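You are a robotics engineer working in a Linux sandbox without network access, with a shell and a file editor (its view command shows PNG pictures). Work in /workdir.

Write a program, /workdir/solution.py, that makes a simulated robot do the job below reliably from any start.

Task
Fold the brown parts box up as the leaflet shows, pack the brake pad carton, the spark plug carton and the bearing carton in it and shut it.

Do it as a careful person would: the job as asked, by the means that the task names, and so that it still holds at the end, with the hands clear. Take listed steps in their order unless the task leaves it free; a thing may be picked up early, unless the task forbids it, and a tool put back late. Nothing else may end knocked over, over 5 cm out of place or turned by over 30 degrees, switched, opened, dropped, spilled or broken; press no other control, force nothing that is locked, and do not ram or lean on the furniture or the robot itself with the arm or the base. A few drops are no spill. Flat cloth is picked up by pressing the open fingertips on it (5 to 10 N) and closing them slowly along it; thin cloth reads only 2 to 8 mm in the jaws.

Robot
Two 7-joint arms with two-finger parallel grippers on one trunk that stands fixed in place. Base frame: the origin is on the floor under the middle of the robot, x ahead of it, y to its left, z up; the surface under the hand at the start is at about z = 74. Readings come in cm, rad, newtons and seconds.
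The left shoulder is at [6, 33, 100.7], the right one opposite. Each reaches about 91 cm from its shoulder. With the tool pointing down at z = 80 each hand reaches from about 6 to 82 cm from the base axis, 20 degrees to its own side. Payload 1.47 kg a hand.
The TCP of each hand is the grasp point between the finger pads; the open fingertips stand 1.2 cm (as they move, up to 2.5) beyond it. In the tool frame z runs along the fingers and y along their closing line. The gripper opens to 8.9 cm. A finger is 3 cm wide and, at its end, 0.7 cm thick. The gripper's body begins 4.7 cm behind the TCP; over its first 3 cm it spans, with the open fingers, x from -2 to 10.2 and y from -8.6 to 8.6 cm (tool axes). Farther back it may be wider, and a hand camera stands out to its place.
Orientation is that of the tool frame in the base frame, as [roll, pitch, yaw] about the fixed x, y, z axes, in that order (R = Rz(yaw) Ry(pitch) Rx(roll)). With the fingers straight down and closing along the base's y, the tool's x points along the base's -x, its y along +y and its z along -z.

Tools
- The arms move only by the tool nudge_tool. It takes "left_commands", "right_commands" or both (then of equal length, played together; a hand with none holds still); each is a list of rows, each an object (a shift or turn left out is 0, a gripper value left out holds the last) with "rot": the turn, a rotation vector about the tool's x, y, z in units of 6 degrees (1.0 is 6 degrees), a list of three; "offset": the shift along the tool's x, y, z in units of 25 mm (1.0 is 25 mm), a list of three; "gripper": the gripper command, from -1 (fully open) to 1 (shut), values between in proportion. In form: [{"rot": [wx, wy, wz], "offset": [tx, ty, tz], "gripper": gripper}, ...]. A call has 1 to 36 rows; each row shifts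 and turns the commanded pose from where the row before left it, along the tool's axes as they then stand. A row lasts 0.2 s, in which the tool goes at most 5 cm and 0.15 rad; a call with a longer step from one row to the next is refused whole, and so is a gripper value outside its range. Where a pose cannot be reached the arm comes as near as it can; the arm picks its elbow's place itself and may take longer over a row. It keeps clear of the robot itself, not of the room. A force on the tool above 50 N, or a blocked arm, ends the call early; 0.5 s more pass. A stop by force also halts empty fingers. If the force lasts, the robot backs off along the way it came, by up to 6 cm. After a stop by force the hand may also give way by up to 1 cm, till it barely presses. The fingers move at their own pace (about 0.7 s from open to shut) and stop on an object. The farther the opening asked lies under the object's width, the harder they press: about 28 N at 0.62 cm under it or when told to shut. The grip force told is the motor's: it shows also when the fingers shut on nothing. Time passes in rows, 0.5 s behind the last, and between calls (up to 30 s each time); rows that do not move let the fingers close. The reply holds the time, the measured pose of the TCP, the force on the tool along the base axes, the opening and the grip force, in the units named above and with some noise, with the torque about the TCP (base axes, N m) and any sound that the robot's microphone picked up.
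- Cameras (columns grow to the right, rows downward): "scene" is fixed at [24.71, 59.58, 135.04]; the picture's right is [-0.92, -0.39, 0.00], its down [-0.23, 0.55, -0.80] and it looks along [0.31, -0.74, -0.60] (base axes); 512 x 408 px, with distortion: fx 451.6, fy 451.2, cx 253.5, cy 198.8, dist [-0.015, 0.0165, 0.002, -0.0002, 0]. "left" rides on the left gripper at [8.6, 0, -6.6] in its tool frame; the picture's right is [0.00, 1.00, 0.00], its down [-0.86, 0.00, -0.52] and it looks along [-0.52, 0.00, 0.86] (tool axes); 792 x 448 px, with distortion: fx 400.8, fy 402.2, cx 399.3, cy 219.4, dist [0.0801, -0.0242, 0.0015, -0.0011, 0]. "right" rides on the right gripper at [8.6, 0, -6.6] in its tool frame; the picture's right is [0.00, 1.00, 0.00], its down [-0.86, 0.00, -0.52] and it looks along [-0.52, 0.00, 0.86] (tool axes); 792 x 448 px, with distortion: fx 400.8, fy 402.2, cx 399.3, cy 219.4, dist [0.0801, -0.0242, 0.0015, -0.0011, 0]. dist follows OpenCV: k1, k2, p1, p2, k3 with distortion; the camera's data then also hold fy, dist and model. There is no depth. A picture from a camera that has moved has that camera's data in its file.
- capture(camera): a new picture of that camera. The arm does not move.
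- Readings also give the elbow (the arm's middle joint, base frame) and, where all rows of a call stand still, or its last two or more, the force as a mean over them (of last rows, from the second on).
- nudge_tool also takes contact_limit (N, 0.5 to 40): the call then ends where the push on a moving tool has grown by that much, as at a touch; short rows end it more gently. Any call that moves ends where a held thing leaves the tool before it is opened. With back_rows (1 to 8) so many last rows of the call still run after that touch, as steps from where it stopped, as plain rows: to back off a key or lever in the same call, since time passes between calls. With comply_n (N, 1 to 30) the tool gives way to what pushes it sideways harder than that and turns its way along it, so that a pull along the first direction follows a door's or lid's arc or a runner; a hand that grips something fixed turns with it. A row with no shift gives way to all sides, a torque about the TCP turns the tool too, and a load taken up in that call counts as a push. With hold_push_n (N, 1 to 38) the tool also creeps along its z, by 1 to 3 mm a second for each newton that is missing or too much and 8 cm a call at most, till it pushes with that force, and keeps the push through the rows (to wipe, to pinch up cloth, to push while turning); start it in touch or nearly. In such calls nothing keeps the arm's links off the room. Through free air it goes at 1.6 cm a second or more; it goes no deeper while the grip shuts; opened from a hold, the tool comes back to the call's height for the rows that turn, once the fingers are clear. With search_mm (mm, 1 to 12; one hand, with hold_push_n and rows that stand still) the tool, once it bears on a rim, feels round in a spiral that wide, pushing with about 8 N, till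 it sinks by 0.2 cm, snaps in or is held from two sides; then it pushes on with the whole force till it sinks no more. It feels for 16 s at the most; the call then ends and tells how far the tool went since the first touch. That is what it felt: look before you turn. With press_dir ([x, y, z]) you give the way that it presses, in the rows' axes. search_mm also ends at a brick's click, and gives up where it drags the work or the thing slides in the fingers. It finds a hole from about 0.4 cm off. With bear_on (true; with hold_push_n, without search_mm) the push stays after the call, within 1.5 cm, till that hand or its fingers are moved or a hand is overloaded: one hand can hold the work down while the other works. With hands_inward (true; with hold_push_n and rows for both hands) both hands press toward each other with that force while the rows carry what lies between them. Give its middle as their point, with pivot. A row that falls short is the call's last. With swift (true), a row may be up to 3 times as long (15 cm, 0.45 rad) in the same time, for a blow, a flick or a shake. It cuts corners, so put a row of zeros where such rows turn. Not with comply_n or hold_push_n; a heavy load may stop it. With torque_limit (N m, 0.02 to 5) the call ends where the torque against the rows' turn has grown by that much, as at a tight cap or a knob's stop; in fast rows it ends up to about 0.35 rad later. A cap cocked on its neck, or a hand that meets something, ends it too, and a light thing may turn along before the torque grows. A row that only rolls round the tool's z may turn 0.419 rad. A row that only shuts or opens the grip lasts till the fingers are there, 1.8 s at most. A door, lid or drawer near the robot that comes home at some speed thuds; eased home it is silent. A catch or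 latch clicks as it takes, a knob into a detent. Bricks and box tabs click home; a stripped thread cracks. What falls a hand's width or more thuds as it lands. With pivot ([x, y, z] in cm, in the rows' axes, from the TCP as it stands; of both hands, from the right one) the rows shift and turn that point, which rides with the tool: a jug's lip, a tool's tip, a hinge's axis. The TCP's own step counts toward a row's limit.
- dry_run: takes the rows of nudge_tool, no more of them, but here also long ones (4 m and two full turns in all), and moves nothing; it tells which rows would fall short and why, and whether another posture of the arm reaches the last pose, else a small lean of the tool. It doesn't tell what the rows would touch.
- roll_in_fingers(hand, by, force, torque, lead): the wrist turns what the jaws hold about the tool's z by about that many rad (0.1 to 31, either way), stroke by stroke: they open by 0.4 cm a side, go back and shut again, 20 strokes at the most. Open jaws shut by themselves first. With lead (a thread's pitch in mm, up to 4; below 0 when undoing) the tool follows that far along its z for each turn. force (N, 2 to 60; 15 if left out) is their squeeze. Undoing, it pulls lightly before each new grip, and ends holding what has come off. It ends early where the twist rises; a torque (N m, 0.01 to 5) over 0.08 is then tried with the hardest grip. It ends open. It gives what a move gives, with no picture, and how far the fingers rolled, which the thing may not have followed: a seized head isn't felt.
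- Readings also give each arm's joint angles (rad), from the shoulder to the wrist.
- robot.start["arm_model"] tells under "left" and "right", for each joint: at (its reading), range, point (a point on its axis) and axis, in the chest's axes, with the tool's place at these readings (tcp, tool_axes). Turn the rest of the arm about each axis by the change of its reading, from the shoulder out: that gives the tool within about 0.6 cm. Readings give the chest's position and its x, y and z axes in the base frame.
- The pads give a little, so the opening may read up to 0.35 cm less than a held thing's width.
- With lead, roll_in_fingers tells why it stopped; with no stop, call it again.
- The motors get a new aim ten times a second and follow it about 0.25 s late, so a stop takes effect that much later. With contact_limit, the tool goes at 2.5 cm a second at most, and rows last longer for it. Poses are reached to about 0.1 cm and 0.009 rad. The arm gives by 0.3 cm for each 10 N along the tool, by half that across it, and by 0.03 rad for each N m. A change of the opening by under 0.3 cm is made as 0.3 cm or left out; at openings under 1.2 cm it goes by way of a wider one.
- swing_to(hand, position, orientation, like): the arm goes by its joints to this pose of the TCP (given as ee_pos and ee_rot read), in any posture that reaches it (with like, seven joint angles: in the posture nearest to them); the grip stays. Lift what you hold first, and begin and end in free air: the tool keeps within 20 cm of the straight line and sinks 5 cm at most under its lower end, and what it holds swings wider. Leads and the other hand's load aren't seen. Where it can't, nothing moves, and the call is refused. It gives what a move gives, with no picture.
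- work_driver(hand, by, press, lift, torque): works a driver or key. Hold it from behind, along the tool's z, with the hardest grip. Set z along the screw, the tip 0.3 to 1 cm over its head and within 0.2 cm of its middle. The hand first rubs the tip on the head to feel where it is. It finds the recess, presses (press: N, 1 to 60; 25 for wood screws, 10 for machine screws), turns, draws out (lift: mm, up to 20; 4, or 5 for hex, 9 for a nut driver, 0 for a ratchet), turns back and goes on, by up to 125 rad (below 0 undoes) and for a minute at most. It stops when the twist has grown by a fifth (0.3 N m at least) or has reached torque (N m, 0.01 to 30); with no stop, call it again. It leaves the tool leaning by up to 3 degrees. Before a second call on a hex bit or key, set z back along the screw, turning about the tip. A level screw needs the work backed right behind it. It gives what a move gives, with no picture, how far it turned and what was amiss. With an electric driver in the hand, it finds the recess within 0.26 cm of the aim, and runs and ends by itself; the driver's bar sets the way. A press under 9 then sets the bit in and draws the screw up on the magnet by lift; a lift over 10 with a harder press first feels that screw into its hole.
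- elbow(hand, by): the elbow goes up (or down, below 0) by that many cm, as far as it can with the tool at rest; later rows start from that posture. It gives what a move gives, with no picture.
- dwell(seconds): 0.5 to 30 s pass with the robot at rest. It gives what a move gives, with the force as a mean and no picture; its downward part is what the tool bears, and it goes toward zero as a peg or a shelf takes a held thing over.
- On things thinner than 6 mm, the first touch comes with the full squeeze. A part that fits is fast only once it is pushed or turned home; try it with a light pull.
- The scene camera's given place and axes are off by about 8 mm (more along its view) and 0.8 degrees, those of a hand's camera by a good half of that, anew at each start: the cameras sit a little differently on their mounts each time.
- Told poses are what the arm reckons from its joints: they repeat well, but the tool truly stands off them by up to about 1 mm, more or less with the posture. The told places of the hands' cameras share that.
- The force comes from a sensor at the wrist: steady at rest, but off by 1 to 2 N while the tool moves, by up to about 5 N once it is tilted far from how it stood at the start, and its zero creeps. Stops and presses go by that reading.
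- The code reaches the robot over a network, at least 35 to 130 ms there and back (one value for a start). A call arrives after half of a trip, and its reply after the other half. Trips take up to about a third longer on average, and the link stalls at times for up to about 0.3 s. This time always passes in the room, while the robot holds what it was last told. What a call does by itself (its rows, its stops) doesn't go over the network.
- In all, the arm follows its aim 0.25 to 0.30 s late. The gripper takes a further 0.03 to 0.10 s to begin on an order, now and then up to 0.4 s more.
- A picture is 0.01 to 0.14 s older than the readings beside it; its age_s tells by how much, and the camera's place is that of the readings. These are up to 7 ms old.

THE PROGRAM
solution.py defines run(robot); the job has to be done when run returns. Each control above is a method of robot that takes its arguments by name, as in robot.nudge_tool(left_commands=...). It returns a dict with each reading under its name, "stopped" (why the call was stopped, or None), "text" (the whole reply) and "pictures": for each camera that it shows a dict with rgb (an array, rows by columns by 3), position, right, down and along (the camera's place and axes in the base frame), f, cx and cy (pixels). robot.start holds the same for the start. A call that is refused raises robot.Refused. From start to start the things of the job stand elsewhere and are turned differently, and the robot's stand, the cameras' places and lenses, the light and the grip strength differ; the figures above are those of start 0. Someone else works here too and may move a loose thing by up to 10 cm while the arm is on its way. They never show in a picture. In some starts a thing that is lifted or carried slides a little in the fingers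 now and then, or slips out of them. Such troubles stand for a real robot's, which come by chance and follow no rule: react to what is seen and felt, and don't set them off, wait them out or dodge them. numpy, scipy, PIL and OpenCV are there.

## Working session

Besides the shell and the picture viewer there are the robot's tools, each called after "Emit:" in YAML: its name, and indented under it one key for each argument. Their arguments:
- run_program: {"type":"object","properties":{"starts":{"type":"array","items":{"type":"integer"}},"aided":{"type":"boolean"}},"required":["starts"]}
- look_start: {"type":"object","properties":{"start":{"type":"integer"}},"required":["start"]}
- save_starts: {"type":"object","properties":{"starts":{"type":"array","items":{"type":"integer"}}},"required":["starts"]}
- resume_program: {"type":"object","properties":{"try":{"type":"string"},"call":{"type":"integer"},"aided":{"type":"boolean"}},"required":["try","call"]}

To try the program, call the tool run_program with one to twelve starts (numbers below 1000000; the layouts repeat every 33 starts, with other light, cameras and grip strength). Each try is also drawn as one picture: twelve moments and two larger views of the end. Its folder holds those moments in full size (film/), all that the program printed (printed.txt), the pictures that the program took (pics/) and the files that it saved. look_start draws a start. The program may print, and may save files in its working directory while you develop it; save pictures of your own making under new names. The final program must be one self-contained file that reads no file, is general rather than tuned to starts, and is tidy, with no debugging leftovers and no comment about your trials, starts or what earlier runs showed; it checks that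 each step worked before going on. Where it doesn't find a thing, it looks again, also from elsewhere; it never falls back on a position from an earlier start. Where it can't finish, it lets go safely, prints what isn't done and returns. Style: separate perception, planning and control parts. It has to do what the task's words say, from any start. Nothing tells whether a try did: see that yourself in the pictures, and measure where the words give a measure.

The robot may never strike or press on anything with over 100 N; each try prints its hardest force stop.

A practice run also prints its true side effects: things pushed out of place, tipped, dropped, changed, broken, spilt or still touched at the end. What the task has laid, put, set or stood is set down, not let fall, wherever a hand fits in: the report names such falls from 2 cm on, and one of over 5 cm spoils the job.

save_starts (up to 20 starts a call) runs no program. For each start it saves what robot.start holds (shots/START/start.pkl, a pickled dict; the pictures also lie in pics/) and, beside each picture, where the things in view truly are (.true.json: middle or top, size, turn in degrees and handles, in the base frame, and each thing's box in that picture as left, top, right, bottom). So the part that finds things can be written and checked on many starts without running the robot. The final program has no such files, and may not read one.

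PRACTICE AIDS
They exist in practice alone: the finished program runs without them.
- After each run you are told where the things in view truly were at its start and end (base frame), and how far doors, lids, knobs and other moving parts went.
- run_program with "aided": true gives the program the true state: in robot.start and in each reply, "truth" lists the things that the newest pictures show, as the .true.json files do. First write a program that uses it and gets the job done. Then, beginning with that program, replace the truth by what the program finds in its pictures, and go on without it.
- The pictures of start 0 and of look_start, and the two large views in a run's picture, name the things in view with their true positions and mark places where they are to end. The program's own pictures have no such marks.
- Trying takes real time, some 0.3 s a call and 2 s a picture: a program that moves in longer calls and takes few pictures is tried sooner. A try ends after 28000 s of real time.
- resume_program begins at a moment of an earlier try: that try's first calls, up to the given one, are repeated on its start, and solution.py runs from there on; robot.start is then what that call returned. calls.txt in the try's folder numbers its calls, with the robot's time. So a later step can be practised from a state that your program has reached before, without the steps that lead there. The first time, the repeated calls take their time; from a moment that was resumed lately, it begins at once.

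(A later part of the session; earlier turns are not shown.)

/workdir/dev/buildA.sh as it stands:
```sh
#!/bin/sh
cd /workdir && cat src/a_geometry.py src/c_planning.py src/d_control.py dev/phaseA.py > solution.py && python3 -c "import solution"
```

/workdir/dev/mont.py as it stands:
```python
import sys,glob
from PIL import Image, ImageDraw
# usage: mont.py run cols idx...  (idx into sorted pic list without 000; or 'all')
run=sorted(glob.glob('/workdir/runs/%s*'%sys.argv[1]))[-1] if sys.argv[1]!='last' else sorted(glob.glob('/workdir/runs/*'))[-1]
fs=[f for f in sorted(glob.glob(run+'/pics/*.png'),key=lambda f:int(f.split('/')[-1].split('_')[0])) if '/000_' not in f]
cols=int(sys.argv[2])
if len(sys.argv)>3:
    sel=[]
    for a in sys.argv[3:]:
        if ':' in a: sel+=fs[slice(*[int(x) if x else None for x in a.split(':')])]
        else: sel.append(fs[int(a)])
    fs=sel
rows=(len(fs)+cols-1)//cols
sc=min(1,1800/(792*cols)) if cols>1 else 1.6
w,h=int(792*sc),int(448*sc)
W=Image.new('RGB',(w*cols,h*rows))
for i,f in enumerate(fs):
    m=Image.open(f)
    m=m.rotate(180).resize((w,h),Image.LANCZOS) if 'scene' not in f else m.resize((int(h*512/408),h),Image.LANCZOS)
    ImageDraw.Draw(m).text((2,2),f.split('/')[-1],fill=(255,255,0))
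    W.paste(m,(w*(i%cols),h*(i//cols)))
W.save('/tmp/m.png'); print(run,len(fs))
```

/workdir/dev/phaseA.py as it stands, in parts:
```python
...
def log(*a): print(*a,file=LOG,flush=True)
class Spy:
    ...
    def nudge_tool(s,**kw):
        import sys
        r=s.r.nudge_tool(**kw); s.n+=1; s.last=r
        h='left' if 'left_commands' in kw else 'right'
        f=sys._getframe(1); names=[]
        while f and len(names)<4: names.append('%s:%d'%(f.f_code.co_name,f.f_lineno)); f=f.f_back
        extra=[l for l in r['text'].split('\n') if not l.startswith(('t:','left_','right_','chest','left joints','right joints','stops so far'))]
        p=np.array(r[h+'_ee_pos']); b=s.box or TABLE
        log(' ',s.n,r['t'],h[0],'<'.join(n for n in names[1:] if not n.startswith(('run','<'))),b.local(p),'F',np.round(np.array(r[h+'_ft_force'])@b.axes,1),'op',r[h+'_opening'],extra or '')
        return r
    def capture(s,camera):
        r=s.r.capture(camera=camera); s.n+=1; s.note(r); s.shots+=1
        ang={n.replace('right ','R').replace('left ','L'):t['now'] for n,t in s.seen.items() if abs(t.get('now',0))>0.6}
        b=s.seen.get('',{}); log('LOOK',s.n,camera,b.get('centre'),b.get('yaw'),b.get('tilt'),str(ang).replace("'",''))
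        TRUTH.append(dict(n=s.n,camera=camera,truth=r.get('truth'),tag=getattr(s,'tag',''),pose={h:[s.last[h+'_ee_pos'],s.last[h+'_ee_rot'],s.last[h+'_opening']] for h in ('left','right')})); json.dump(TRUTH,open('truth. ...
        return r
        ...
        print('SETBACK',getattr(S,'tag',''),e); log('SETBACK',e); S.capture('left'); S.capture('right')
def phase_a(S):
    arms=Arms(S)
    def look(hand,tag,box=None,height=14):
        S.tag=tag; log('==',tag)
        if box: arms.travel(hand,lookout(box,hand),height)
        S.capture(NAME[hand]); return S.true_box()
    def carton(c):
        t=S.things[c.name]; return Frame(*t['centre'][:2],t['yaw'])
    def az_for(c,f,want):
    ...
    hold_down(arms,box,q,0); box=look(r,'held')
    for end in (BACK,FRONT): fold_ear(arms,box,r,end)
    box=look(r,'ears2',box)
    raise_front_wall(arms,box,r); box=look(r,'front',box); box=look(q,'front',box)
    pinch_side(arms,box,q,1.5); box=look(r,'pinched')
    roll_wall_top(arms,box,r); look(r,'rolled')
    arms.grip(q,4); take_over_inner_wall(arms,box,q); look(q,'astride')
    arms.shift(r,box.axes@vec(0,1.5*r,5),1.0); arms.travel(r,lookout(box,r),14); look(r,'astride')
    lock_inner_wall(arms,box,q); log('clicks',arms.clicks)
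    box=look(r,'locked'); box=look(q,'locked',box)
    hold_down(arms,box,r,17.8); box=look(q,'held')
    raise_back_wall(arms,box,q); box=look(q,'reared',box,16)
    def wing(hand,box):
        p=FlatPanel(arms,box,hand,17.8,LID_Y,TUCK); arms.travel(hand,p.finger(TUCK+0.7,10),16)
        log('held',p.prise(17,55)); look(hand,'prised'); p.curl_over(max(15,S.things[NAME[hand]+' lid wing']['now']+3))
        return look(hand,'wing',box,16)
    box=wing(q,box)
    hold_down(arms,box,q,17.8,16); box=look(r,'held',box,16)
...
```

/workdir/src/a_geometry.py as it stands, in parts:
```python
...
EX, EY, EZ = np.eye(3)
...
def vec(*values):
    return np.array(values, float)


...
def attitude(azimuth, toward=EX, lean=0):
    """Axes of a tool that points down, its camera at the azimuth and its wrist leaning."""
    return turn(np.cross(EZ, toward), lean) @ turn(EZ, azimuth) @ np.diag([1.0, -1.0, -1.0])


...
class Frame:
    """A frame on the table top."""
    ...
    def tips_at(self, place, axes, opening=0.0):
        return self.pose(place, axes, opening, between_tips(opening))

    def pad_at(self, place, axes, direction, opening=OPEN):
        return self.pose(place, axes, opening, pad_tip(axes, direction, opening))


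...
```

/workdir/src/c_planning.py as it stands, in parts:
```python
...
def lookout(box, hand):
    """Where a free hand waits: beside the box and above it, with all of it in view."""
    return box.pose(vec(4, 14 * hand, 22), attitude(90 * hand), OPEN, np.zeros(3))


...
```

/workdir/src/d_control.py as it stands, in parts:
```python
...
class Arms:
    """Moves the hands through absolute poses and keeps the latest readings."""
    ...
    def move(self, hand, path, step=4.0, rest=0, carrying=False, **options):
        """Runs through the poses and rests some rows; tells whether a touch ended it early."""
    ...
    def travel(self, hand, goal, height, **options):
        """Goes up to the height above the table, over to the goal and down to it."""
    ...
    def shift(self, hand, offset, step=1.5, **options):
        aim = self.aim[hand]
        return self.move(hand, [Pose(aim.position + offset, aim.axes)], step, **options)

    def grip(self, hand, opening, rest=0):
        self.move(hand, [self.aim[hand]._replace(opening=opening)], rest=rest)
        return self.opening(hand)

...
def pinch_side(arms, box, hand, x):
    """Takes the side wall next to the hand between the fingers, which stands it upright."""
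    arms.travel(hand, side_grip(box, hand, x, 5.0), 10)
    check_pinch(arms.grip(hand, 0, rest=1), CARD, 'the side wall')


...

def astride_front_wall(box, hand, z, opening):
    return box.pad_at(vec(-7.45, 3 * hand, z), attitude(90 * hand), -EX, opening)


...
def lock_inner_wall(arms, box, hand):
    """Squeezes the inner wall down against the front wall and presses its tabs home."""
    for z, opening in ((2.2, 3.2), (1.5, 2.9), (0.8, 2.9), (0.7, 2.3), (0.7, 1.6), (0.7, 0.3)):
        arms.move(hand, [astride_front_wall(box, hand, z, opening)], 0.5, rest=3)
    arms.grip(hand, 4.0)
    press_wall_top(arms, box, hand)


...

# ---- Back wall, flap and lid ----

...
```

Emit:
run_program:
  starts: [12,9,1]
  aided: true

```text
start 12: the program ran to its end; ended at 194 s after 81 calls; force stops 0; side effects: kitbox is still touched; kitbox left side is still touched; picture: runs/033_start12/film.png
truly, at the start (base frame, cm): brown parts box middle [48.0, -3.3, 74.1], turned -92.0 degrees; brake pad carton middle [39.2, -27.3, 75.3], turned -164.0 degrees; brown parts box inside top [48.2, -3.3, 74.3], turned -92.0 degrees; spark plug carton middle [40.3, 28.3, 75.2], turned -103.0 degrees; bearing carton middle [48.7, 30.6, 75.0], turned -104.0 degrees; brown parts box right side middle [47.6, -14.6, 74.1], turned to 0.0 degrees (shut 90.0, open 0.0); brown parts box left side middle [48.5, 8.0, 74.1], turned to 0.0 degrees (shut 90.0, open 0.0); brown parts box left front ear middle [39.0, 8.4, 74.1], turned to -0.0 degrees (shut 90.0, open 0.0); brown parts box right front ear middle [38.0, -14.2, 74.1], turned to -0.0 degrees (shut 90.0, open 0.0); brown parts box front wall middle [38.7, -2.9, 74.1], turned to -0.0 degrees (shut 90.0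, open 0.0); brown parts box wall top middle [36.2, -2.8, 74.1], turned to -0.0 degrees (shut 90.0, open 0.0); brown parts box right back ear middle [56.8, -15.0, 74.1], turned to 0.0 degrees (shut 90.0, open 0.0); brown parts box left back ear middle [57.8, 7.6, 74.1], turned to 0.0 degrees (shut 90.0, open 0.0); brown parts box inner wall middle [33.8, -2.7, 74.1], turned to 0.0 degrees (shut 90.0, open 0.0); brown parts box back wall middle [57.3, -3.7, 74.1], turned to -0.0 degrees (shut 90.0, open 0.0); brown parts box right lid wing middle [66.0, -14.4, 74.1], turned to 0.0 degrees (shut 90.0, open 0.0)
truly, at the end (base frame, cm): brown parts box middle [39.4, -0.1, 74.1], turned -90.0 degrees; brake pad carton middle [39.2, -27.3, 75.3], turned -164.0 degrees; brown parts box inside top [39.6, -0.1, 74.3], turned -90.0 degrees; spark plug carton middle [40.3, 28.3, 75.2], turned -103.0 degrees; bearing carton middle [48.7, 30.6, 75.0], turned -104.0 degrees; brown parts box left side middle [39.4, 9.5, 76.3], turned to 76.9 degrees (shut 90.0, open 0.0); brown parts box left back ear middle [46.1, 7.2, 76.8], turned to 93.4 degrees (shut 90.0, open 0.0); brown parts box left front ear middle [32.0, 6.9, 76.8], turned to 77.6 degrees (shut 90.0, open 0.0); brown parts box front wall middle [30.1, -0.1, 74.2], turned to 0.2 degrees (shut 90.0, open 0.0); brown parts box back wall middle [48.8, -0.1, 74.1], turned to 0.2 degrees (shut 90.0, open 0.0); brown parts box right front ear middle [32.0, -7.2, 76.8], turned to 77.2 degrees (shut 90.0, open 0.0); brown parts box wall top middle [27.6, -0.1, 74.2], turned to -0.0 degrees (shut 90.0, open 0.0); brown parts box right back ear middle [46.1, -7.4, 76.8], turned to 93.4 degrees (shut 90.0, open 0.0); brown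 parts box right side middle [39.5, -9.7, 76.3], turned to 77.4 degrees (shut 90.0, open 0.0); brown parts box inner wall middle [25.2, -0.1, 74.2], turned to -0.0 degrees (shut 90.0, open 0.0); brown parts box lid middle [57.6, -0.1, 74.2], turned to -0.1 degrees (shut 90.0, open 0.0)
truly, parts that move: brown parts box right side turns from 90 (shut) to 0 (open) degrees: 0 at the start, 0 to 152.9 on the way, 77.4 at the end; brown parts box left side turns from 90 (shut) to 0 (open) degrees: 0 at the start, 0 to 156.5 on the way, 76.9 at the end; brown parts box left front ear turns from 90 (shut) to 0 (open) degrees: -0 at the start, -61.5 to 149.1 on the way, 77.6 at the end; brown parts box right front ear turns from 90 (shut) to 0 (open) degrees: -0 at the start, -49.5 to 149 on the way, 77.2 at the end; brown parts box front wall turns from 90 (shut) to 0 (open) degrees: -0 at the start, -0 to 0.3 on the way, 0.2 at the end; brown parts box wall top turns from 90 (shut) to 0 (open) degrees: -0 at the start, -0 to -0 on the way, -0 at the end; brown parts box right back ear turns from 90 (shut) to 0 (open) degrees: 0 at the start, -49.4 to 172.1 on the way, 93.4 at the end; brown parts box left back ear turns from 90 (shut) to 0 (open) degrees: 0 at the start, -61.4 to 172.1 on the way, 93.4 at the end
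SETBACK ears2 the right hand fell short of its goal

start 9: the program ran to its end; ended at 379 s after 159 calls; force stops 0; side effects: kitbox lid is still touched; picture: runs/033_start9/film.png
truly, at the start (base frame, cm): brown parts box middle [58.1, -5.7, 74.1], turned -62.0 degrees; brake pad carton middle [59.0, -37.0, 75.3], turned -38.0 degrees; brown parts box inside top [58.3, -5.6, 74.3], turned -62.0 degrees; spark plug carton middle [60.3, 18.0, 75.2], turned -84.0 degrees; bearing carton middle [68.0, 19.2, 75.0], turned -93.0 degrees; brown parts box inner wall middle [45.5, -12.3, 74.1], turned to -0.0 degrees (shut 90.0, open 0.0); brown parts box left side middle [52.9, 4.4, 74.1], turned to 0.0 degrees (shut 90.0, open 0.0); brown parts box left front ear middle [44.5, -0.1, 74.1], turned to -0.0 degrees (shut 90.0, open 0.0); brown parts box wall top middle [47.7, -11.1, 74.1], turned to -0.0 degrees (shut 90.0, open 0.0); brown parts box right front ear middle [54.9, -20.1, 74.1], turned to -0.0 degrees (shut 90.0, open 0.0); brown parts box front wall middle [49.9, -10.0, 74.1], turned to -0.0 degrees (shut 90.0, open 0.0); brown parts box left back ear middle [61.1, 8.6, 74.1], turned to 0.0 degrees (shut 90.0, open 0.0); brown parts box right side middle [63.4, -15.7, 74.1], turned to 0.0 degrees (shut 90.0, open 0.0); brown parts box left lid wing middle [69.7, 12.0, 74.1], turned to 0.0 degrees (shut 90.0, open 0.0); brown parts box back wall middle [66.4, -1.4, 74.1], turned to -0.0 degrees (shut 90.0, open 0.0)
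truly, at the end (base frame, cm): brown parts box middle [51.6, -0.6, 77.5], turned -89.0 degrees; brake pad carton middle [59.0, -37.0, 75.3], turned -38.0 degrees; spark plug carton middle [60.3, 24.5, 75.2], turned -84.0 degrees; bearing carton middle [68.1, 22.5, 75.0], turned -93.0 degrees; brown parts box right lid wing middle [69.3, -9.0, 75.8], turned to 89.1 degrees (shut 90.0, open 0.0); brown parts box lid middle [68.9, -0.3, 74.1], turned to 0.2 degrees (shut 90.0, open 0.0); brown parts box left lid wing middle [69.0, 10.0, 74.2], turned to 0.7 degrees (shut 90.0, open 0.0); brown parts box back wall middle [60.1, -0.4, 74.1], turned to 27.5 degrees (shut 90.0, open 0.0); brown parts box right back ear middle [58.8, -7.6, 76.6], turned to 92.3 degrees (shut 90.0, open 0.0); brown parts box left back ear middle [58.6, 6.6, 76.6], turned to 92.3 degrees (shut 90.0, open 0.0); brown parts box lid flap middle [77.2, -0.2, 74.2], turned to 0.3 degrees (shut 90.0, open 0.0); brown parts box right side middle [52.7, -10.1, 79.4], turned to 80.3 degrees (shut 90.0, open 0.0); brown parts box left side middle [52.4, 8.9, 79.4], turned to 81.0 degrees (shut 90.0, open 0.0); box leaflet middle [107.6, -8.8, 87.3], turned -83.0 degrees
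truly, parts that move: brown parts box inner wall turns from 90 (shut) to 0 (open) degrees: -0 at the start, -0 to 94 on the way, 49 at the end; brown parts box left side turns from 90 (shut) to 0 (open) degrees: 0 at the start, 0 to 156.8 on the way, 81 at the end; brown parts box left front ear turns from 90 (shut) to 0 (open) degrees: -0 at the start, -62.6 to 148.8 on the way, 80.2 at the end; brown parts box wall top turns from 90 (shut) to 0 (open) degrees: -0 at the start, -0 to 98.7 on the way, 58 at the end; brown parts box right front ear turns from 90 (shut) to 0 (open) degrees: -0 at the start, -43.1 to 149.4 on the way, 79.7 at the end; brown parts box front wall turns from 90 (shut) to 0 (open) degrees: -0 at the start, -0 to 90.6 on the way, 51.8 at the end; brown parts box left back ear turns from 90 (shut) to 0 (open) degrees: 0 at the start, -62.5 to 172.1 on the way, 92.3 at the end; brown parts box right side turns from 90 (shut) to 0 (open) degrees: 0 at the start, 0 to 151.1 on the way, 80.3 at the end
SETBACK wing the right hand was stopped

start 1: the program ran to its end; ended at 207 s after 88 calls; force stops 0; side effects: kitbox is still touched; kitbox left side is still touched; picture: runs/033_start1/film.png
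truly, at the start (base frame, cm): brown parts box middle [48.6, 14.8, 74.1], turned -102.0 degrees; brake pad carton middle [49.0, -22.0, 75.3], turned -78.0 degrees; brown parts box inside top [48.8, 14.8, 74.3], turned -102.0 degrees; spark plug carton middle [43.0, 37.4, 75.2], turned 152.0 degrees; bearing carton middle [53.6, 34.8, 75.0], turned -93.0 degrees; brown parts box right side middle [46.2, 3.8, 74.1], turned to 0.0 degrees (shut 90.0, open 0.0); brown parts box right back ear middle [55.2, 1.8, 74.1], turned to 0.0 degrees (shut 90.0, open 0.0); brown parts box right front ear middle [36.9, 5.8, 74.1], turned to -0.0 degrees (shut 90.0, open 0.0); brown parts box left front ear middle [41.8, 27.9, 74.1], turned to -0.0 degrees (shut 90.0, open 0.0); brown parts box right lid wing middle [64.4, 0.8, 74.1], turned to 0.0 degrees (shut 90.0, open 0.0); brown parts box left side middle [51.1, 25.9, 74.1], turned to 0.0 degrees (shut 90.0, open 0.0); brown parts box back wall middle [57.7, 12.8, 74.1], turned to -0.0 degrees (shut 90.0, open 0.0); brown parts box front wall middle [39.5, 16.8, 74.1], turned to -0.0 degrees (shut 90.0, open 0.0); brown parts box wall top middle [37.1, 17.3, 74.1], turned to -0.0 degrees (shut 90.0, open 0.0); brown parts box left back ear middle [60.1, 23.8, 74.1], turned to 0.0 degrees (shut 90.0, open 0.0); brown parts box inner wall middle [34.7, 17.9, 74.1], turned to 0.0 degrees (shut 90.0, open 0.0)
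truly, at the end (base frame, cm): brown parts box middle [39.4, 0.0, 74.1], turned -90.0 degrees; brake pad carton middle [49.1, -24.7, 75.3], turned -78.0 degrees; brown parts box inside top [39.6, 0.0, 74.3], turned -90.0 degrees; spark plug carton middle [43.0, 37.4, 75.2], turned 152.0 degrees; bearing carton middle [53.6, 34.8, 75.0], turned -93.0 degrees; brown parts box left side middle [39.5, 9.6, 76.3], turned to 77.3 degrees (shut 90.0, open 0.0); brown parts box left back ear middle [46.1, 7.2, 76.8], turned to 93.0 degrees (shut 90.0, open 0.0); brown parts box left front ear middle [32.0, 7.1, 76.8], turned to 77.2 degrees (shut 90.0, open 0.0); brown parts box front wall middle [30.1, 0.0, 74.2], turned to 0.2 degrees (shut 90.0, open 0.0); brown parts box back wall middle [48.7, 0.0, 74.1], turned to 0.2 degrees (shut 90.0, open 0.0); brown parts box right front ear middle [32.0, -7.0, 76.8], turned to 76.7 degrees (shut 90.0, open 0.0); brown parts box wall top middle [27.6, 0.0, 74.2], turned to 0.0 degrees (shut 90.0, open 0.0); brown parts box right back ear middle [46.1, -7.2, 76.7], turned to 93.0 degrees (shut 90.0, open 0.0); brown parts box right side middle [39.4, -9.6, 76.3], turned to 77.9 degrees (shut 90.0, open 0.0); brown parts box inner wall middle [25.2, 0.0, 74.2], turned to -0.0 degrees (shut 90.0, open 0.0); brown parts box lid middle [57.5, -0.1, 74.2], turned to -0.1 degrees (shut 90.0, open 0.0)
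truly, parts that move: brown parts box right side turns from 90 (shut) to 0 (open) degrees: 0 at the start, 0 to 155.6 on the way, 77.9 at the end; brown parts box right back ear turns from 90 (shut) to 0 (open) degrees: 0 at the start, -58.6 to 172.1 on the way, 93 at the end; brown parts box right front ear turns from 90 (shut) to 0 (open) degrees: -0 at the start, -58.7 to 149 on the way, 76.7 at the end; brown parts box left front ear turns from 90 (shut) to 0 (open) degrees: -0 at the start, -71.8 to 150 on the way, 77.2 at the end; brown parts box right lid wing turns from 90 (shut) to 0 (open) degrees: 0 at the start, 0 to 0 on the way, 0 at the end; brown parts box left side turns from 90 (shut) to 0 (open) degrees: 0 at the start, 0 to 159.3 on the way, 77.3 at the end; brown parts box back wall turns from 90 (shut) to 0 (open) degrees: -0 at the start, -0.1 to 0.2 on the way, 0.2 at the end; brown parts box front wall turns from 90 (shut) to 0 (open) degrees: -0 at the start, -0 to 0.3 on the way, 0.2 at the end
SETBACK ears2 the right hand fell short of its goal
```

```bash
cd /workdir; tail -6 runs/033_start12/log.txt | cut -c1-330; tail -4 runs/033_start1/log.txt | head -1| cut -c1-330; awk '/== ears2/{f=1} f' runs/033_start9/log.txt | grep -v '^BOX' | sed 's/<phase_a:[0-9]*//; s/Lback ear: [0-9.]*,* *//; s/Rback ear: [0-9.]*,* *//' | cut -c1-260
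```

```text
LOOK 78 right [39.4, -0.1, 74.1] -90.0 0 {Lside: 77.0, Lback ear: 93.4, Lfront ear: 77.6, Rback ear: 93.4, Rfront ear: 77.2, Rside: 77.4}
BOX [39.45 -0.15] 0.3
  79 193.6 r travel:280<raise_front_wall:460<phase_a:716 [-10.39  -6.24  13.95] F [-1.   0.1 -0.8] op 4.64 ['right hand out of reach, approached as far as the arm can: row 5 (row 5: joint 3, 7 at its end (1 is at the shoulder); short by 1.1 cm and 0.035 rad)']
SETBACK the right hand fell short of its goal
LOOK 80 left [39.4, -0.1, 74.1] -90.0 0 {Lside: 76.9, Lback ear: 93.4, Lfront ear: 77.6, Rfront ear: 77.2, Rback ear: 93.4, Rside: 77.4}
LOOK 81 right [39.4, -0.1, 74.1] -90.0 0 {Lside: 76.9, Lback ear: 93.4, Lfront ear: 77.6, Rfront ear: 77.2, Rback ear: 93.4, Rside: 77.4}
  86 206.4 r travel:280<raise_front_wall:460<phase_a:716 [-10.41  -6.28  13.89] F [-0.7  0.  -0.4] op 4.59 ['right hand out of reach, approached as far as the arm can: row 5 (row 5: joint 3, 7 at its end (1 is at the shoulder); short by 1.2 cm and 0.035 rad)']
== ears2
  93 230.2 l travel:280<look:681 [ 4.   13.92 21.97] F [-0.3  0.  -0.1] op 8.88 
LOOK 94 left [51.8, 0.1, 74.1] -90.0 0 {Rside: 76.7, Rfront ear: 77.3, Lfront ear: 77.2, Lside: 78.7}
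  95 233.2 l travel:280<raise_front_wall:460 [-17.51   2.45   4.79] F [-1.6  0.2 -0.3] op 4.6 
  96 239.7 l raise_front_wall:461 [-6.66  2.49 11.01] F [-3.3 -0.8 -0.4] op 4.65 
  97 242.3 l raise_front_wall:462 [-16.01   2.41  11.24] F [-1.5 -0.3 -0.3] op 4.6 
== front
  98 244.9 l travel:280<look:681 [ 4.   13.96 22.1 ] F [-0.4 -0.1  0. ] op 8.88 
LOOK 99 left [51.8, 0.1, 74.1] -90.0 0 {Rside: 76.4, Rfront ear: 77.4, front wall: 40.8, wall top: 1.4, inner wall: 1.4, Lfront ear: 77.1, Lside: 76.0}
== front
  100 247.3 r shift:287<ease_off:308<travel:278 [ 0.07 -4.19  3.37] F [-0.1 -0.1 -0.2] op 0.0 
  101 251.9 r travel:280<look:681 [  4.06 -14.06  22.01] F [-0.1 -0.1 -0.4] op 8.88 
LOOK 102 right [51.7, 0.1, 74.1] -90.0 0 {Rside: 76.4, Lside: 76.0, Rfront ear: 77.4, Lfront ear: 77.1, inner wall: 1.4, wall top: 1.4}
  103 256.7 r travel:280<pinch_side:334 [ 1.45 -9.13  4.07] F [-0.7  0.1 -0.2] op 4.99 
  104 258.1 r grip:290<pinch_side:335 [ 1.44 -9.13  4.12] F [-0.6  0.3  0.3] op 0.28 
== pinched
LOOK 105 left [51.7, 0.1, 74.1] -90.0 0 {Rside: 89.7, Rfront ear: 85.6, front wall: 38.7, wall top: 1.3, inner wall: 1.4, Lfront ear: 77.1, Lside: 76.0}
  106 263.3 l travel:280<roll_wall_top:484 [-17.92   8.39   4.72] F [-0.8  0.1 -0.1] op 6.0 
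  107 267.8 l roll_wall_top:485 [-7.32  9.63  7.11] F [-3.7  0.5 -0.3] op 6.0 
  108 269.6 l roll_wall_top:487 [-7.08  8.08  7.15] F [-4.8  4.   3.5] op 6.07 
  109 272.4 l roll_wall_top:488 [-4.99  7.98  4.5 ] F [-1.4  1.7 10.7] op 6.21 
== rolled
LOOK 110 left [51.9, -0.1, 74.1] -91.0 0 {Rside: 90.2, Lfront ear: 90.0, Lside: 89.9, inner wall: 8.2, wall top: 95.9, front wall: 90.6, Rfront ear: 90.0, }
  111 273.8 r grip:290 [ 1.39 -9.04  4.12] F [ 0.  -0.4 -0.1] op 4.0 
  112 277.9 r travel:280<take_over_inner_wall:497 [-5.76 -2.94  8.39] F [ 0.   0.  -0.3] op 3.61 
  113 280.1 r take_over_inner_wall:498 [-5.57 -2.83  5.91] F [ 0.5 -1.4  5.7] op 3.63 
== astride
LOOK 114 right [51.9, -0.1, 74.1] -91.0 0 {Lfront ear: 90.1, wall top: 97.3, inner wall: 13.4, front wall: 90.6, Rfront ear: 90.1, Lside: 90.0, Rside: 90.2, }
  115 282.1 l shift:287 [-5.58  9.63  9.06] F [ 0.2  0.2 -0.5] op 6.0 
  116 286.9 l travel:280 [ 3.44 14.33 22.02] F [-0.7 -0.5 -0.4] op 8.88 
== astride
LOOK 117 left [51.9, -0.1, 74.1] -91.0 0 {wall top: 98.3, inner wall: 13.0, front wall: 90.6, Rfront ear: 90.0, Rside: 90.2, Lfront ear: 90.0, Lside: 90.0, }
  118 288.6 r lock_inner_wall:504 [-5.77 -2.79  5.19] F [ 0.1 -0.5  8. ] op 3.13 
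  119 290.3 r lock_inner_wall:504 [-5.9  -2.75  4.44] F [ 0.9 -0.2  6. ] op 2.83 
  120 291.9 r lock_inner_wall:504 [-5.95 -2.78  3.61] F [1.9 0.4 4.5] op 2.83 
  121 293.9 r lock_inner_wall:504 [-6.38 -2.84  3.49] F [ 1.5 -0.4  3.1] op 2.44 
  122 295.4 r lock_inner_wall:504 [-6.69 -2.8   3.48] F [-0.6 -0.7  6.6] op 2.23 
  123 297.0 r lock_inner_wall:504 [-7.29 -2.76  3.49] F [1.2 0.  5. ] op 2.12 
  124 298.9 r grip:290<lock_inner_wall:505 [-7.35 -2.81  3.59] F [ 0.7 -0.4  1.6] op 4.0 
  125 300.5 r shift:287<press_wall_top:513<lock_inner_wall:506 [-7.53 -2.89  9.65] F [ 0.   0.  -0.5] op 4.05 
  126 302.0 r travel:280<press_wall_top:514<lock_inner_wall:506 [-6.87 -2.89  7.77] F [ 0.3  0.1 -0.3] op 1.56 
  127 304.2 r press_wall_top:515<lock_inner_wall:506 [-6.72 -2.85  6.55] F [-0.2 -0.1 -0.1] op 1.52 
  128 305.7 r press_wall_top:516<lock_inner_wall:506 [-6.8 -2.9  8.4] F [ 0.4  0.  -0.5] op 1.4 
clicks 0
== locked
LOOK 129 left [51.4, -0.1, 77.0] -90.0 8 {wall top: 75.5, inner wall: 94.0, front wall: 88.7, Rfront ear: 89.5, Lfront ear: 89.5, Rside: 88.5, Lside: 88.5, back wall: 1.2, lid: 1.6}
== locked
  130 308.2 r travel:280<look:681 [  4.02 -14.    21.98] F [-0.1 -0.2 -0.2] op 8.88 
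LOOK 131 right [50.8, -0.6, 74.2] -90.0 0 {Rside: 81.2, Lside: 81.2, Rfront ear: 80.5, Lfront ear: 80.5, inner wall: 50.7, wall top: 57.6}
  132 312.8 l travel:280<hold_down:319 [17.83  4.15  3.12] F [-0.4  0.4 -0.5] op 0.0 
  133 315.6 l press:301<hold_down:320 [17.58  4.29  2.6 ] F [ 7.6 -4.  34.6] op 0.0 
== held
LOOK 134 right [50.8, -0.6, 74.2] -90.0 0 {Lside: 81.2, Rside: 81.2, Rfront ear: 80.5, inner wall: 50.7}
  135 321.0 r travel:280<raise_back_wall:524 [ 1.4  -9.05  3.5 ] F [-1.6 -1.6  5.9] op 3.47 
  136 322.4 r grip:290<raise_back_wall:525 [ 1.43 -9.15  3.49] F [-2.7 -2.1  8.3] op 0.28 
  137 326.7 r raise_back_wall:526 [ 8.48 -9.17  6.62] F [-7.3 -2.1  9.4] op 0.28 
  138 329.1 r raise_back_wall:527 [ 4.38 -9.15  6.16] F [-6.5 -2.5  7.8] op 0.32 
  139 330.8 r grip:290<raise_back_wall:528 [ 4.42 -9.14  6.08] F [ 0.1 -0.1 -0.1] op 3.47 
  140 332.0 r shift:287<raise_back_wall:529 [ 7.34 -9.17  9.58] F [-0.1 -0.6 -0.4] op 3.47 
== reared
  141 336.4 r travel:280<look:681 [  3.78 -14.    21.92] F [ 0.   0.2 -0.3] op 8.88 
LOOK 142 right [51.6, -0.6, 77.5] -89.0 28 {back wall: 27.5, Rfront ear: 79.8, Lside: 81.0, Rside: 80.4, inner wall: 49.0}
  143 340.6 r travel:280<wing:726 [17.73 -8.54 11.33] F [-0.  -0.3 -0.5] op 8.88 
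  144 342.3 r travel:280<prise:368<wing:727 [17.81 -8.58  2.04] F [ 0.1 -0.6 -0.5] op 8.88 
  145 344.9 r prise:376<wing:727 [17.86 -8.46  1.51] F [1.2 0.1 2.5] op 8.88 
  146 347.4 r prise:382<wing:727 [17.96 -7.76  1.44] F [ -3.1 -11.5   5. ] op 8.92 
  147 348.8 r prise:382<wing:727 [17.98 -7.74  1.43] F [ -7.  -17.4   7.4] op 8.92 
  148 352.5 r prise:388<wing:727 [17.98 -6.04  4.37] F [ -5.4 -11.6   7.8] op 8.92 
  149 354.3 r prise:393<wing:727 [17.88 -8.94  2.82] F [ 0.2 -0.3 -0.4] op 8.88 
held True
== prised
LOOK 150 right [51.6, -0.6, 77.5] -89.0 28 {Rlid wing: 27.2, back wall: 27.5, Rside: 80.4, Lside: 81.0, Lfront ear: 80.2, Rfront ear: 79.7}
  151 359.3 r curl_over:419<wing:727 [18.22 -5.6   3.86] F [ -0.9 -15.1  -0.1] op 8.81 
  152 362.9 r curl_over:420<wing:727 [18.3  -4.34  3.52] F [-4.4 -9.1 14.4] op 5.13 
  153 365.8 r curl_over:421<wing:727 [17.83 -8.38  5.81] F [ 0.   0.  -0.7] op 8.88 
== wing
  154 370.0 r travel:280<look:681<wing:728 [  4.01 -14.08  21.89] F [ 0.2 -0.  -0.4] op 8.88 
LOOK 155 right [51.6, -0.6, 77.5] -89.0 28 {back wall: 27.5, Rlid wing: 89.1, Lside: 81.0, Rfront ear: 79.7, Rside: 80.3, inner wall: 49.0}
  156 375.0 r travel:280<hold_down:319 [17.83 -4.23  3.16] F [ 0.2 -0.  -0.3] op 0.0 
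  157 378.3 r press:301<hold_down:320 [17.59 -4.34  2.74] F [-1.5 -0.7  3.2] op 0.0 ['stopped in row 11 (right hand): the arm was blocked (hand on something outside); the commanded pose is now the measured one']
SETBACK the right hand was stopped
LOOK 158 left [51.6, -0.6, 77.5] -89.0 28 {Rlid wing: 89.1, Llid wing: 0.7, back wall: 27.5, Rside: 80.3, Lside: 81.0, Rfront ear: 79.7, Lfront ear: 80.2}
LOOK 159 right [51.6, -0.6, 77.5] -89.0 28 {Rlid wing: 89.1, Llid wing: 0.7, back wall: 27.5, Rside: 80.3, Lside: 81.0, Rfront ear: 79.7, Lfront ear: 80.2}
```

```bash
cd /workdir && grep -l "click" runs/*/printed.txt; ls runs; 
```

```text
runs/021_start12/printed.txt
runs/026_start12/printed.txt
002_start0
003_start0
004_start0
005_start0
006_start0
007_start10
007_start12
007_start2
007_start8
008_start12
009_start12
010_start12
011_start12
012_start12
013_start12
014_start12
015_start12
016_start12
017_start12
018_start12
019_start12
020_start12
021_start12
022_start12
023_start12
024_start12
025_start12
026_start12
027_start12
028_start12
029_start12
030_start12
031_start0
031_start1
031_start12
031_start14
031_start5
031_start9
032_start1
032_start12
032_start9
033_start1
033_start12
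033_start9
```

```bash
cd /workdir && cut -c1-260 runs/026_start12/printed.txt | head -60
```

```text
   >> 214.2 ['heard: click, click']
T left t 214.2 at [-6.55  2.94  4.66] aim [-6.65  3.    4.2 ] F [-1.8  4.2 10.9] op 0.0 22.1
   look {wall top: 81.2, inner wall: 97.8, front wall: 90.5, Lfront ear: 90.8, Lside: 88.7, Rfront ear: 90.8, Rside: 88.7}
pinch left t 220.2 at [-2.05  9.14  1.64] aim [-2.    9.15  1.6 ] F [0.1 0.  0.3] op 0.28 24.7
   look {Rback ear: 134.4, Lside: 89.7, Rside: 88.7, Lfront ear: 89.5, Lback ear: 75.0}
clamp right t 229.7 at [ 2.58 -8.82  2.24] aim [ 2.6  -8.85  2.2 ] F [1.3 0.4 0.2] op 1.0 27.2
   look {Lside: 90.2, Rback ear: 172.1, Rside: 90.3, Lfront ear: 89.6, Lback ear: 75.0, Rfront ear: 89.6}
   look {Lside: 90.2, Lfront ear: 89.6, Rside: 90.3, Rback ear: 94.1, Lback ear: 75.0, Rfront ear: 89.6}
pinch right t 236.0 at [-2.05 -9.13  1.61] aim [-2.   -9.15  1.6 ] F [-0.3  0.   0.2] op 0.28 25.5
   look {Lback ear: 134.8, Rside: 90.1, Lside: 90.1, Rfront ear: 89.6, Rback ear: 94.0}
clamp left t 247.3 at [2.64 8.81 2.26] aim [2.6  8.85 2.2 ] F [1.3 0.6 0.3] op 1.0 28.0
   look {Rside: 90.1, Lback ear: 172.1, Lside: 90.2, Rfront ear: 89.6, Rback ear: 94.0, Lfront ear: 89.6}
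   look {Rside: 90.1, Rfront ear: 89.6, Lside: 90.2, Lback ear: 94.5, Rback ear: 94.0, Lfront ear: 89.6}
bear right t 259.4 at [17.71 -3.08  0.29] aim [17.71 -3.08  0.29] F [ 0.   2.5 40.7] op 0.0 22.0
tray left t 263.5 at [-1.42  9.12  1.99] aim [-1.48  9.07  2.09] F [ 2.   2.1 -0.3] op 0.32 25.1
rolled left t 268.2 at [8.67 9.1  8.9 ] aim [9.01 9.15 8.79] F [-5.4  2.5  2.5] op 0.28 24.9
   look {lid: 1.2, Rback ear: 92.9, back wall: 86.9, Lback ear: 93.4}
   look {back wall: 35.4, Rback ear: 92.9, Lback ear: 93.3}
edge left t 284.2 at [19.38 12.08  0.02] aim [19.3  10.71 -0.1 ] F [-5.3 17.3  6.9] op 8.92 1.5
top left t 287.5 at [19.4  10.65  2.8 ] aim [19.3   9.45  2.65] F [-5.5 16.   7.3] op 8.92 0.9
   look {Llid wing: 53.0, Lside: 90.1}
   look {Llid wing: 18.2, Lside: 90.1}
up left t 294.7 at [19.61 10.12  2.29] aim [19.3   8.7   2.74] F [-0.6 17.9 -2. ] op 8.76 0.0
   look {Llid wing: 66.4}
flat left t 298.5 at [19.85  6.54  0.83] aim [19.3   6.11 -0.09] F [-3.3 11.1 14.2] op 5.12 1.9
   look {Llid wing: 163.5}
   look {Llid wing: 88.7}
   look {BOX: ([40.7, -0.3, 78.3], -90.0, 36), Llid wing: 88.7, back wall: 35.4, Rback ear: 92.9, Lback ear: 93.3, Lside: 90.1, Rside: 90.0, wall top: 81.5, front wall: 89.4}
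```

```bash
cd /workdir && ls runs/033_start9/pics | grep png | tr '\n' ' '; python3 dev/mont.py 033_start9 2 20 21 22 23 24 25
```

```text
000_left.png 000_right.png 000_scene.png 004_left.png 005_right.png 007_left.png 010_right.png 012_left.png 015_right.png 027_left.png 039_left.png 044_left.png 054_left.png 060_left.png 064_right.png 071_right.png 077_right.png 087_right.png 092_right.png 104_right.png 107_left.png 111_left.png 122_left.png 128_left.png 131_right.png 135_left.png 141_left.png 145_right.png 149_left.png 162_left.png 164_right.png 167_right.png 176_right.png 185_right.png 191_right.png 195_left.png 196_right.png /workdir/runs/033_start9 6
```

```bash
cd /workdir && python3 dev/mont.py 033_start9 2 22 23 24 25 26 27; for r in 019 020 021; do echo == $r; cut -c1-230 runs/${r}_start12/printed.txt | tail -32; done | tail -40
```

```text
/workdir/runs/033_start9 6
sq left t 197.9 at [-5.19  3.02  0.58] aim [-5.15  3.    0.7 ] F [0.99 1.11 5.1 ] op 2.6 9.0
   look {inner wall: 58.8, front wall: 89.6, wall top: 97.3, Lfront ear: 89.6, Lside: 90.2, Rfront ear: 89.6, Rside: 90.2}
sq left t 200.1 at [-5.88  3.    0.58] aim [-5.85  3.    0.7 ] F [1.   0.31 4.4 ] op 2.28 16.4
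   look {inner wall: 72.3, front wall: 88.7, wall top: 88.8, Lfront ear: 89.5, Lside: 89.0, Rfront ear: 89.5, Rside: 89.0}
sq left t 201.9 at [-7.19  2.96  0.7 ] aim [-7.15  3.    0.7 ] F [0.2 0.  6. ] op 1.36 18.9
   look {inner wall: 104.1, front wall: 89.4, wall top: 70.3, Lfront ear: 89.6, Lside: 88.0, Rfront ear: 89.6, Rside: 88.0}
   look {BOX: ([39.4, -0.2, 74.2], -90.0, 0), Rside: 88.5, Lside: 88.5, Rback ear: 73.7, Lback ear: 75.0, Rfront ear: 89.5, Lfront ear: 89.5, wall top: 78.7, inner wall: 100.2, front wall: 89.4}
== 021
right joints allow a turn about the tool's z of: [2.793, -4.189]
chest position: [0.0, 0.02, 100.69]
chest axes: [[1.0, 0.0, 0.0], [0.0, 1.0, 0.0], [0.0, 0.0, 1.0]]
bear right t 213.9 at [17.72 -3.08  0.29] aim [17.72 -3.08  0.29] F [-1.4  1.  41.7] op 0.0 21.2
   >> 218.9 ['heard: click, click']
edge left t 226.4 at [19.42 12.13  0.03] aim [19.3  10.77 -0.04] F [-4.  15.7  6.5] op 8.92 0.8
top left t 229.2 at [19.42 11.45  1.98] aim [19.3  10.09  2.  ] F [-3.1 15.3  4.5] op 8.92 0.5
up left t 231.3 at [19.73 10.45  2.55] aim [19.3  8.3  2.1] F [-4.4 25.6 12.1] op 8.92 0.4
   look {Llid wing: 47.5}
   look {Llid wing: 21.3}
flat left t 240.9 at [19.42  6.35  0.3 ] aim [19.3   6.42  0.2 ] F [1.4 0.3 2.8] op 0.0 22.9
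   look {Llid wing: 21.3}
   look {Llid wing: 21.3}
bear left t 257.6 at [17.74  2.99  0.29] aim [17.74  2.99  0.29] F [ 1.6 -1.9 40. ] op 0.0 22.3
edge right t 269.6 at [ 19.37 -12.49   0.02] aim [ 19.3  -11.06  -0.03] F [ -5.4 -14.7   6.4] op 8.92 0.6
top right t 272.5 at [ 19.4  -11.55   2.29] aim [ 19.3  -10.28   2.26] F [ -3.  -13.4   5. ] op 8.92 0.7
up right t 274.5 at [ 19.67 -10.33   2.98] aim [19.3 -8.3  2.1] F [ -9.  -24.8  19.5] op 8.92 1.4
   look {Rlid wing: 59.4, Llid wing: 21.3}
   look {Llid wing: 21.3, Rlid wing: 28.4}
flat right t 283.4 at [19.29 -6.35  0.29] aim [19.3  -6.42  0.2 ] F [-1.5 -0.5  3. ] op 0.0 22.9
   look {Rlid wing: 28.4, Llid wing: 21.3}
   look {Llid wing: 21.3, Rlid wing: 28.4}
bear left t 300.4 at [12.94  2.94  0.82] aim [12.94  2.94  0.82] F [ 1.5 -0.2 40.7] op 0.0 22.6
edge right t 314.3 at [27.47 -3.6   0.41] aim [26.59 -3.   -0.09] F [14.6 -2.2  0. ] op 8.92 1.1
top right t 317.1 at [26.74 -3.62  2.1 ] aim [25.99 -3.    1.56] F [10.  -3.5  2.3] op 8.92 0.3
up right t 319.2 at [25.33 -3.57  3.22] aim [24.4 -3.   2.1] F [ 8.3 -4.4  9.6] op 8.92 0.6
   look {lid flap: 65.9, Rlid wing: 28.4, Llid wing: 21.2}
   look {lid flap: 31.8, Llid wing: 21.2, Rlid wing: 28.4}
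flat right t 328.0 at [22.56 -3.04  0.3 ] aim [22.52 -3.    0.2 ] F [-0.5 -0.3  2.6] op 0.0 22.6
   look {lid flap: 31.8, Rlid wing: 28.4, Llid wing: 21.2}
   look {lid flap: 31.8, Llid wing: 21.2, Rlid wing: 28.4}
   look {BOX: ([38.8, 0.2, 74.2], -92.0, 0), Lback ear: 74.9, lid flap: 31.8, Llid wing: 21.2, Rback ear: 73.6, Lside: 88.6, Rlid wing: 28.4, Rside: 88.6, wall top: 80.7, front wall: 89.4}
```

View /tmp/m.png

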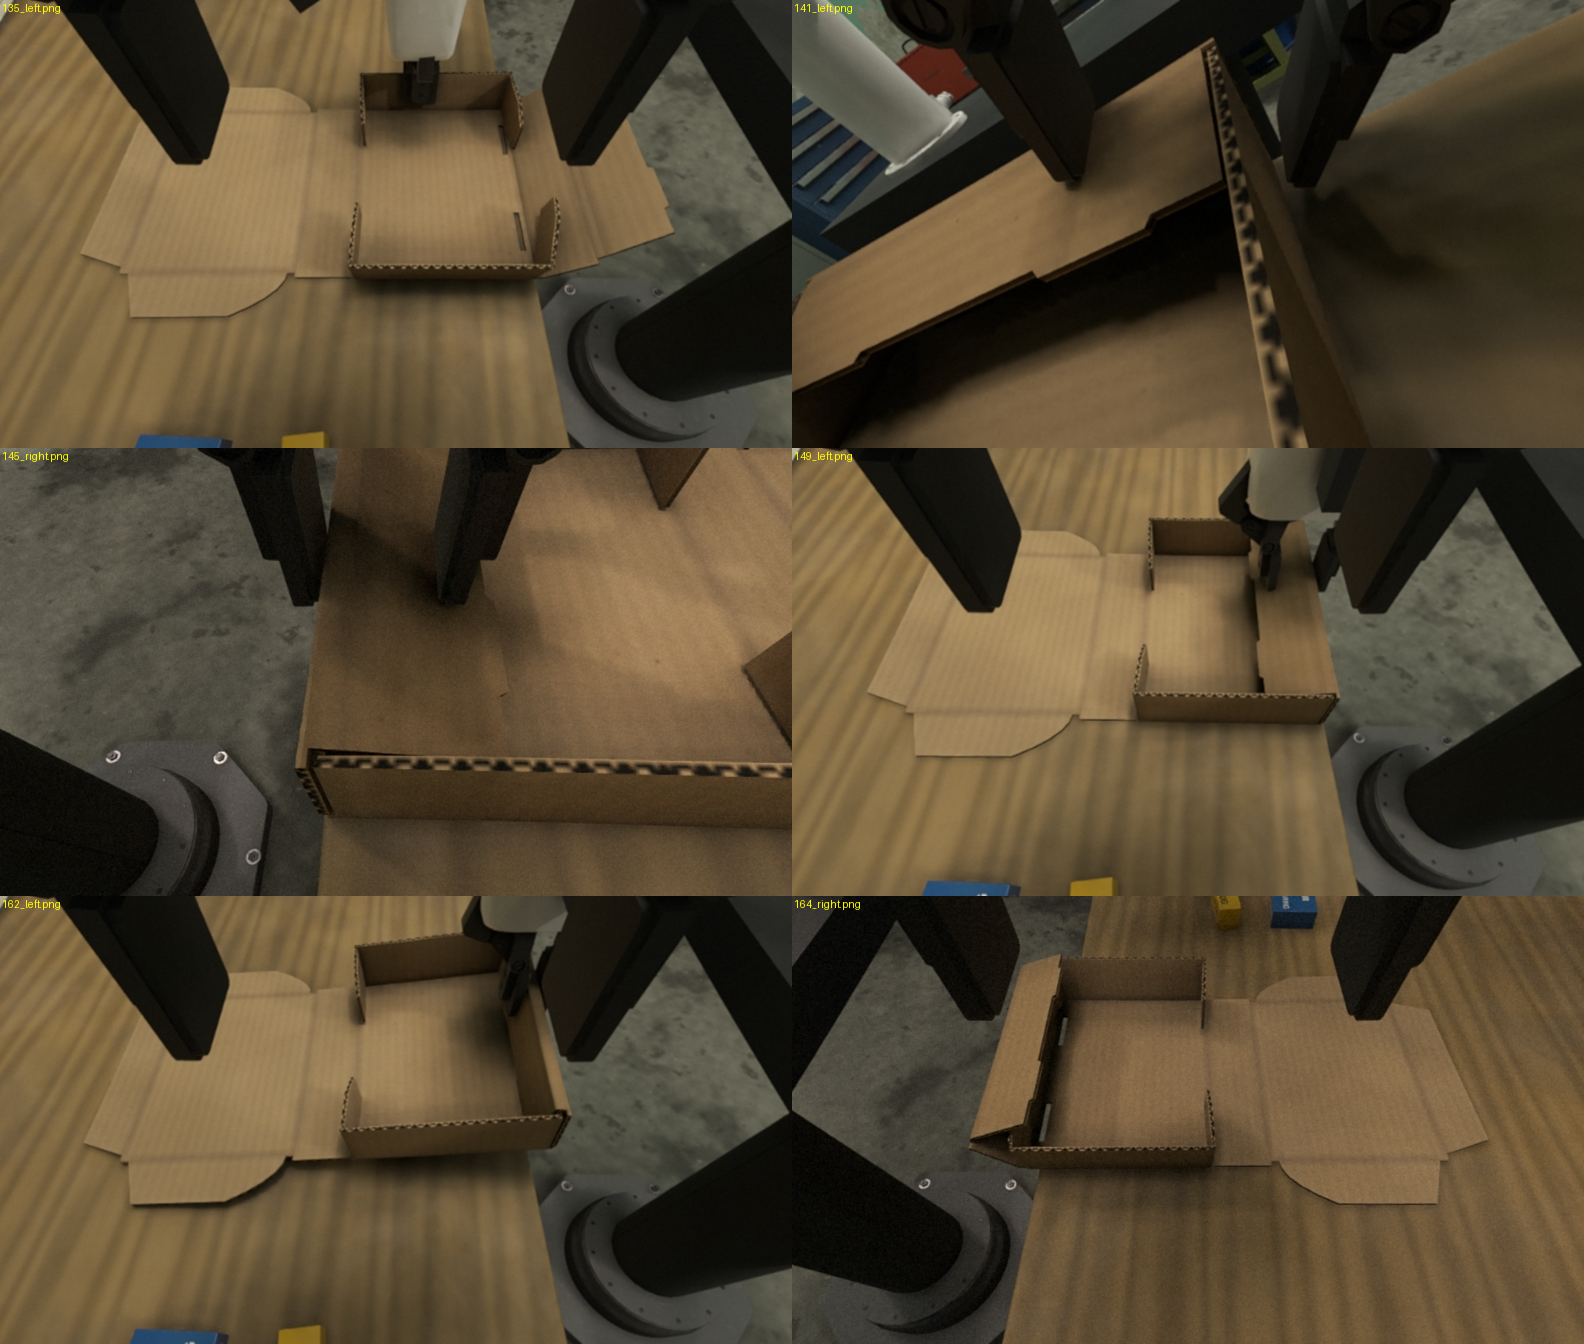

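```bash
cd /workdir && python3 - <<'E'
p='src/d_control.py'; s=open(p).read()
a=s.index("def astride_front_wall"); b=s.index("# ---- Back wall, flap and lid")
s=s[:a]+'''def astride_front_wall(box, hand, z, opening, lean=0):
    return box.pad_at(vec(-7.4, 3 * hand, z), attitude(90 * hand, -EX, lean), -EX, opening)


def take_over_inner_wall(arms, box, hand):
    """Comes down astride the front wall, the inner finger on the rolled-over inner wall."""
    arms.travel(hand, astride_front_wall(box, hand, 6, 3.6), 11)
    arms.move(hand, [astride_front_wall(box, hand, 3, 3.6)], 0.5, rest=2)


def squeeze_inner_wall(arms, box, hand):
    """Squeezes the inner wall down against the front wall. Leaning the hand out and back in
    lifts the tabs over the floor and then pushes them down into their slots."""
    def astride(z, opening, lean=0):
        return astride_front_wall(box, hand, z, opening, lean)

    arms.move(hand, [astride(2.2, 3.2), astride(1.5, 2.9), astride(0.7, 2.9)], 0.4, rest=2)
    for opening, lean in ((2.5, 0), (2.3, 6), (2.0, 12), (1.6, 12), (1.3, 6), (1.0, 0), (1.0, -6)):
        arms.move(hand, [astride(0.6, opening, lean)._replace(opening=opening - 0.7)], 0.4, rest=3)
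    squeezed = arms.opening(hand)
    arms.move(hand, [astride(0.6, 1.0)._replace(opening=3.5)], rest=2)
    arms.shift(hand, 7 * EZ)
    return squeezed


def press_wall_top(arms, box, hand):
    def tips(z):
        return box.tips_at(vec(-6.65, 3 * hand, z), attitude(90 * hand))

    arms.travel(hand, tips(7.5), 10)
    arms.move(hand, [tips(5.3)], 1.0, rest=2)
    arms.move(hand, [tips(4.15)], 0.25, rest=3)
    arms.move(hand, [tips(7.5)], 1.0)


'''+s[b:]
open(p,'w').write(s)
p='dev/phaseA.py'; s=open(p).read()
s=s.replace("'op',r[h+'_opening'],extra or '')","'op',r[h+'_opening'],r[h+'_grasp_force'],'q',np.degrees(r[h+'_joint angles']).round().astype(int),extra or '')")
s=s.replace("    lock_inner_wall(arms,box,q); log('clicks',arms.clicks)\n","    pinch_side(arms,box,r,1.5); log('squeezed',squeeze_inner_wall(arms,box,q),'clicks',arms.clicks); look(q,'squeezed')\n    if arms.clicks<2: press_wall_top(arms,box,q)\n    log('clicks',arms.clicks); arms.grip(r,4)\n")
s=s.replace("box=look(r,'locked'); box","box=look(r,'locked',box); box")
open(p,'w').write(s)
a=s.index("def phase_a")
open('dev/spy.py','w').write(s[:a])
E
cat > dev/exp.sh <<'E'
#!/bin/sh
# usage: exp.sh < body   (body defines phase_a(S))
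cd /workdir && cat > /tmp/body.py && cat src/a_geometry.py src/c_planning.py src/d_control.py dev/spy.py /tmp/body.py > solution.py && python3 -c "import solution"
E
cat > dev/lg.sh <<'E'
#!/bin/sh
d=$(ls -d /workdir/runs/${1:-}* | tail -1); grep -v '^BOX' $d/log.txt | sed 's/<phase_a:[0-9]*//; s/  */ /g' | cut -c1-${2:-250}
E
chmod +x dev/*.sh
dev/exp.sh <<'E'
def phase_a(S):
    arms=Arms(S); r,q=1,-1; box=S.box=Frame(51.75,0.1,0)
    arms.aim[q]=astride_front_wall(box,q,3,3.6)._replace(position=astride_front_wall(box,q,3,3.6).position-0.05*EX)
    pinch_side(arms,box,r,1.5)
    m=arms.move
    def mv(*a,**k):
        x=m(*a,**k); S.capture('right'); return x
    arms.move=mv
    log('squeezed',squeeze_inner_wall(arms,box,q),'clicks',arms.clicks)
    if arms.clicks<2: press_wall_top(arms,box,q)
    arms.move=m; arms.grip(r,4); arms.travel(r,lookout(box,r),14); S.capture('left')
E
sed -n 115,118p runs/033_start9/calls.txt
```

```text
115 282.1 s nudge_tool
116 286.9 s nudge_tool
117 287.0 s capture
118 288.6 s nudge_tool
```

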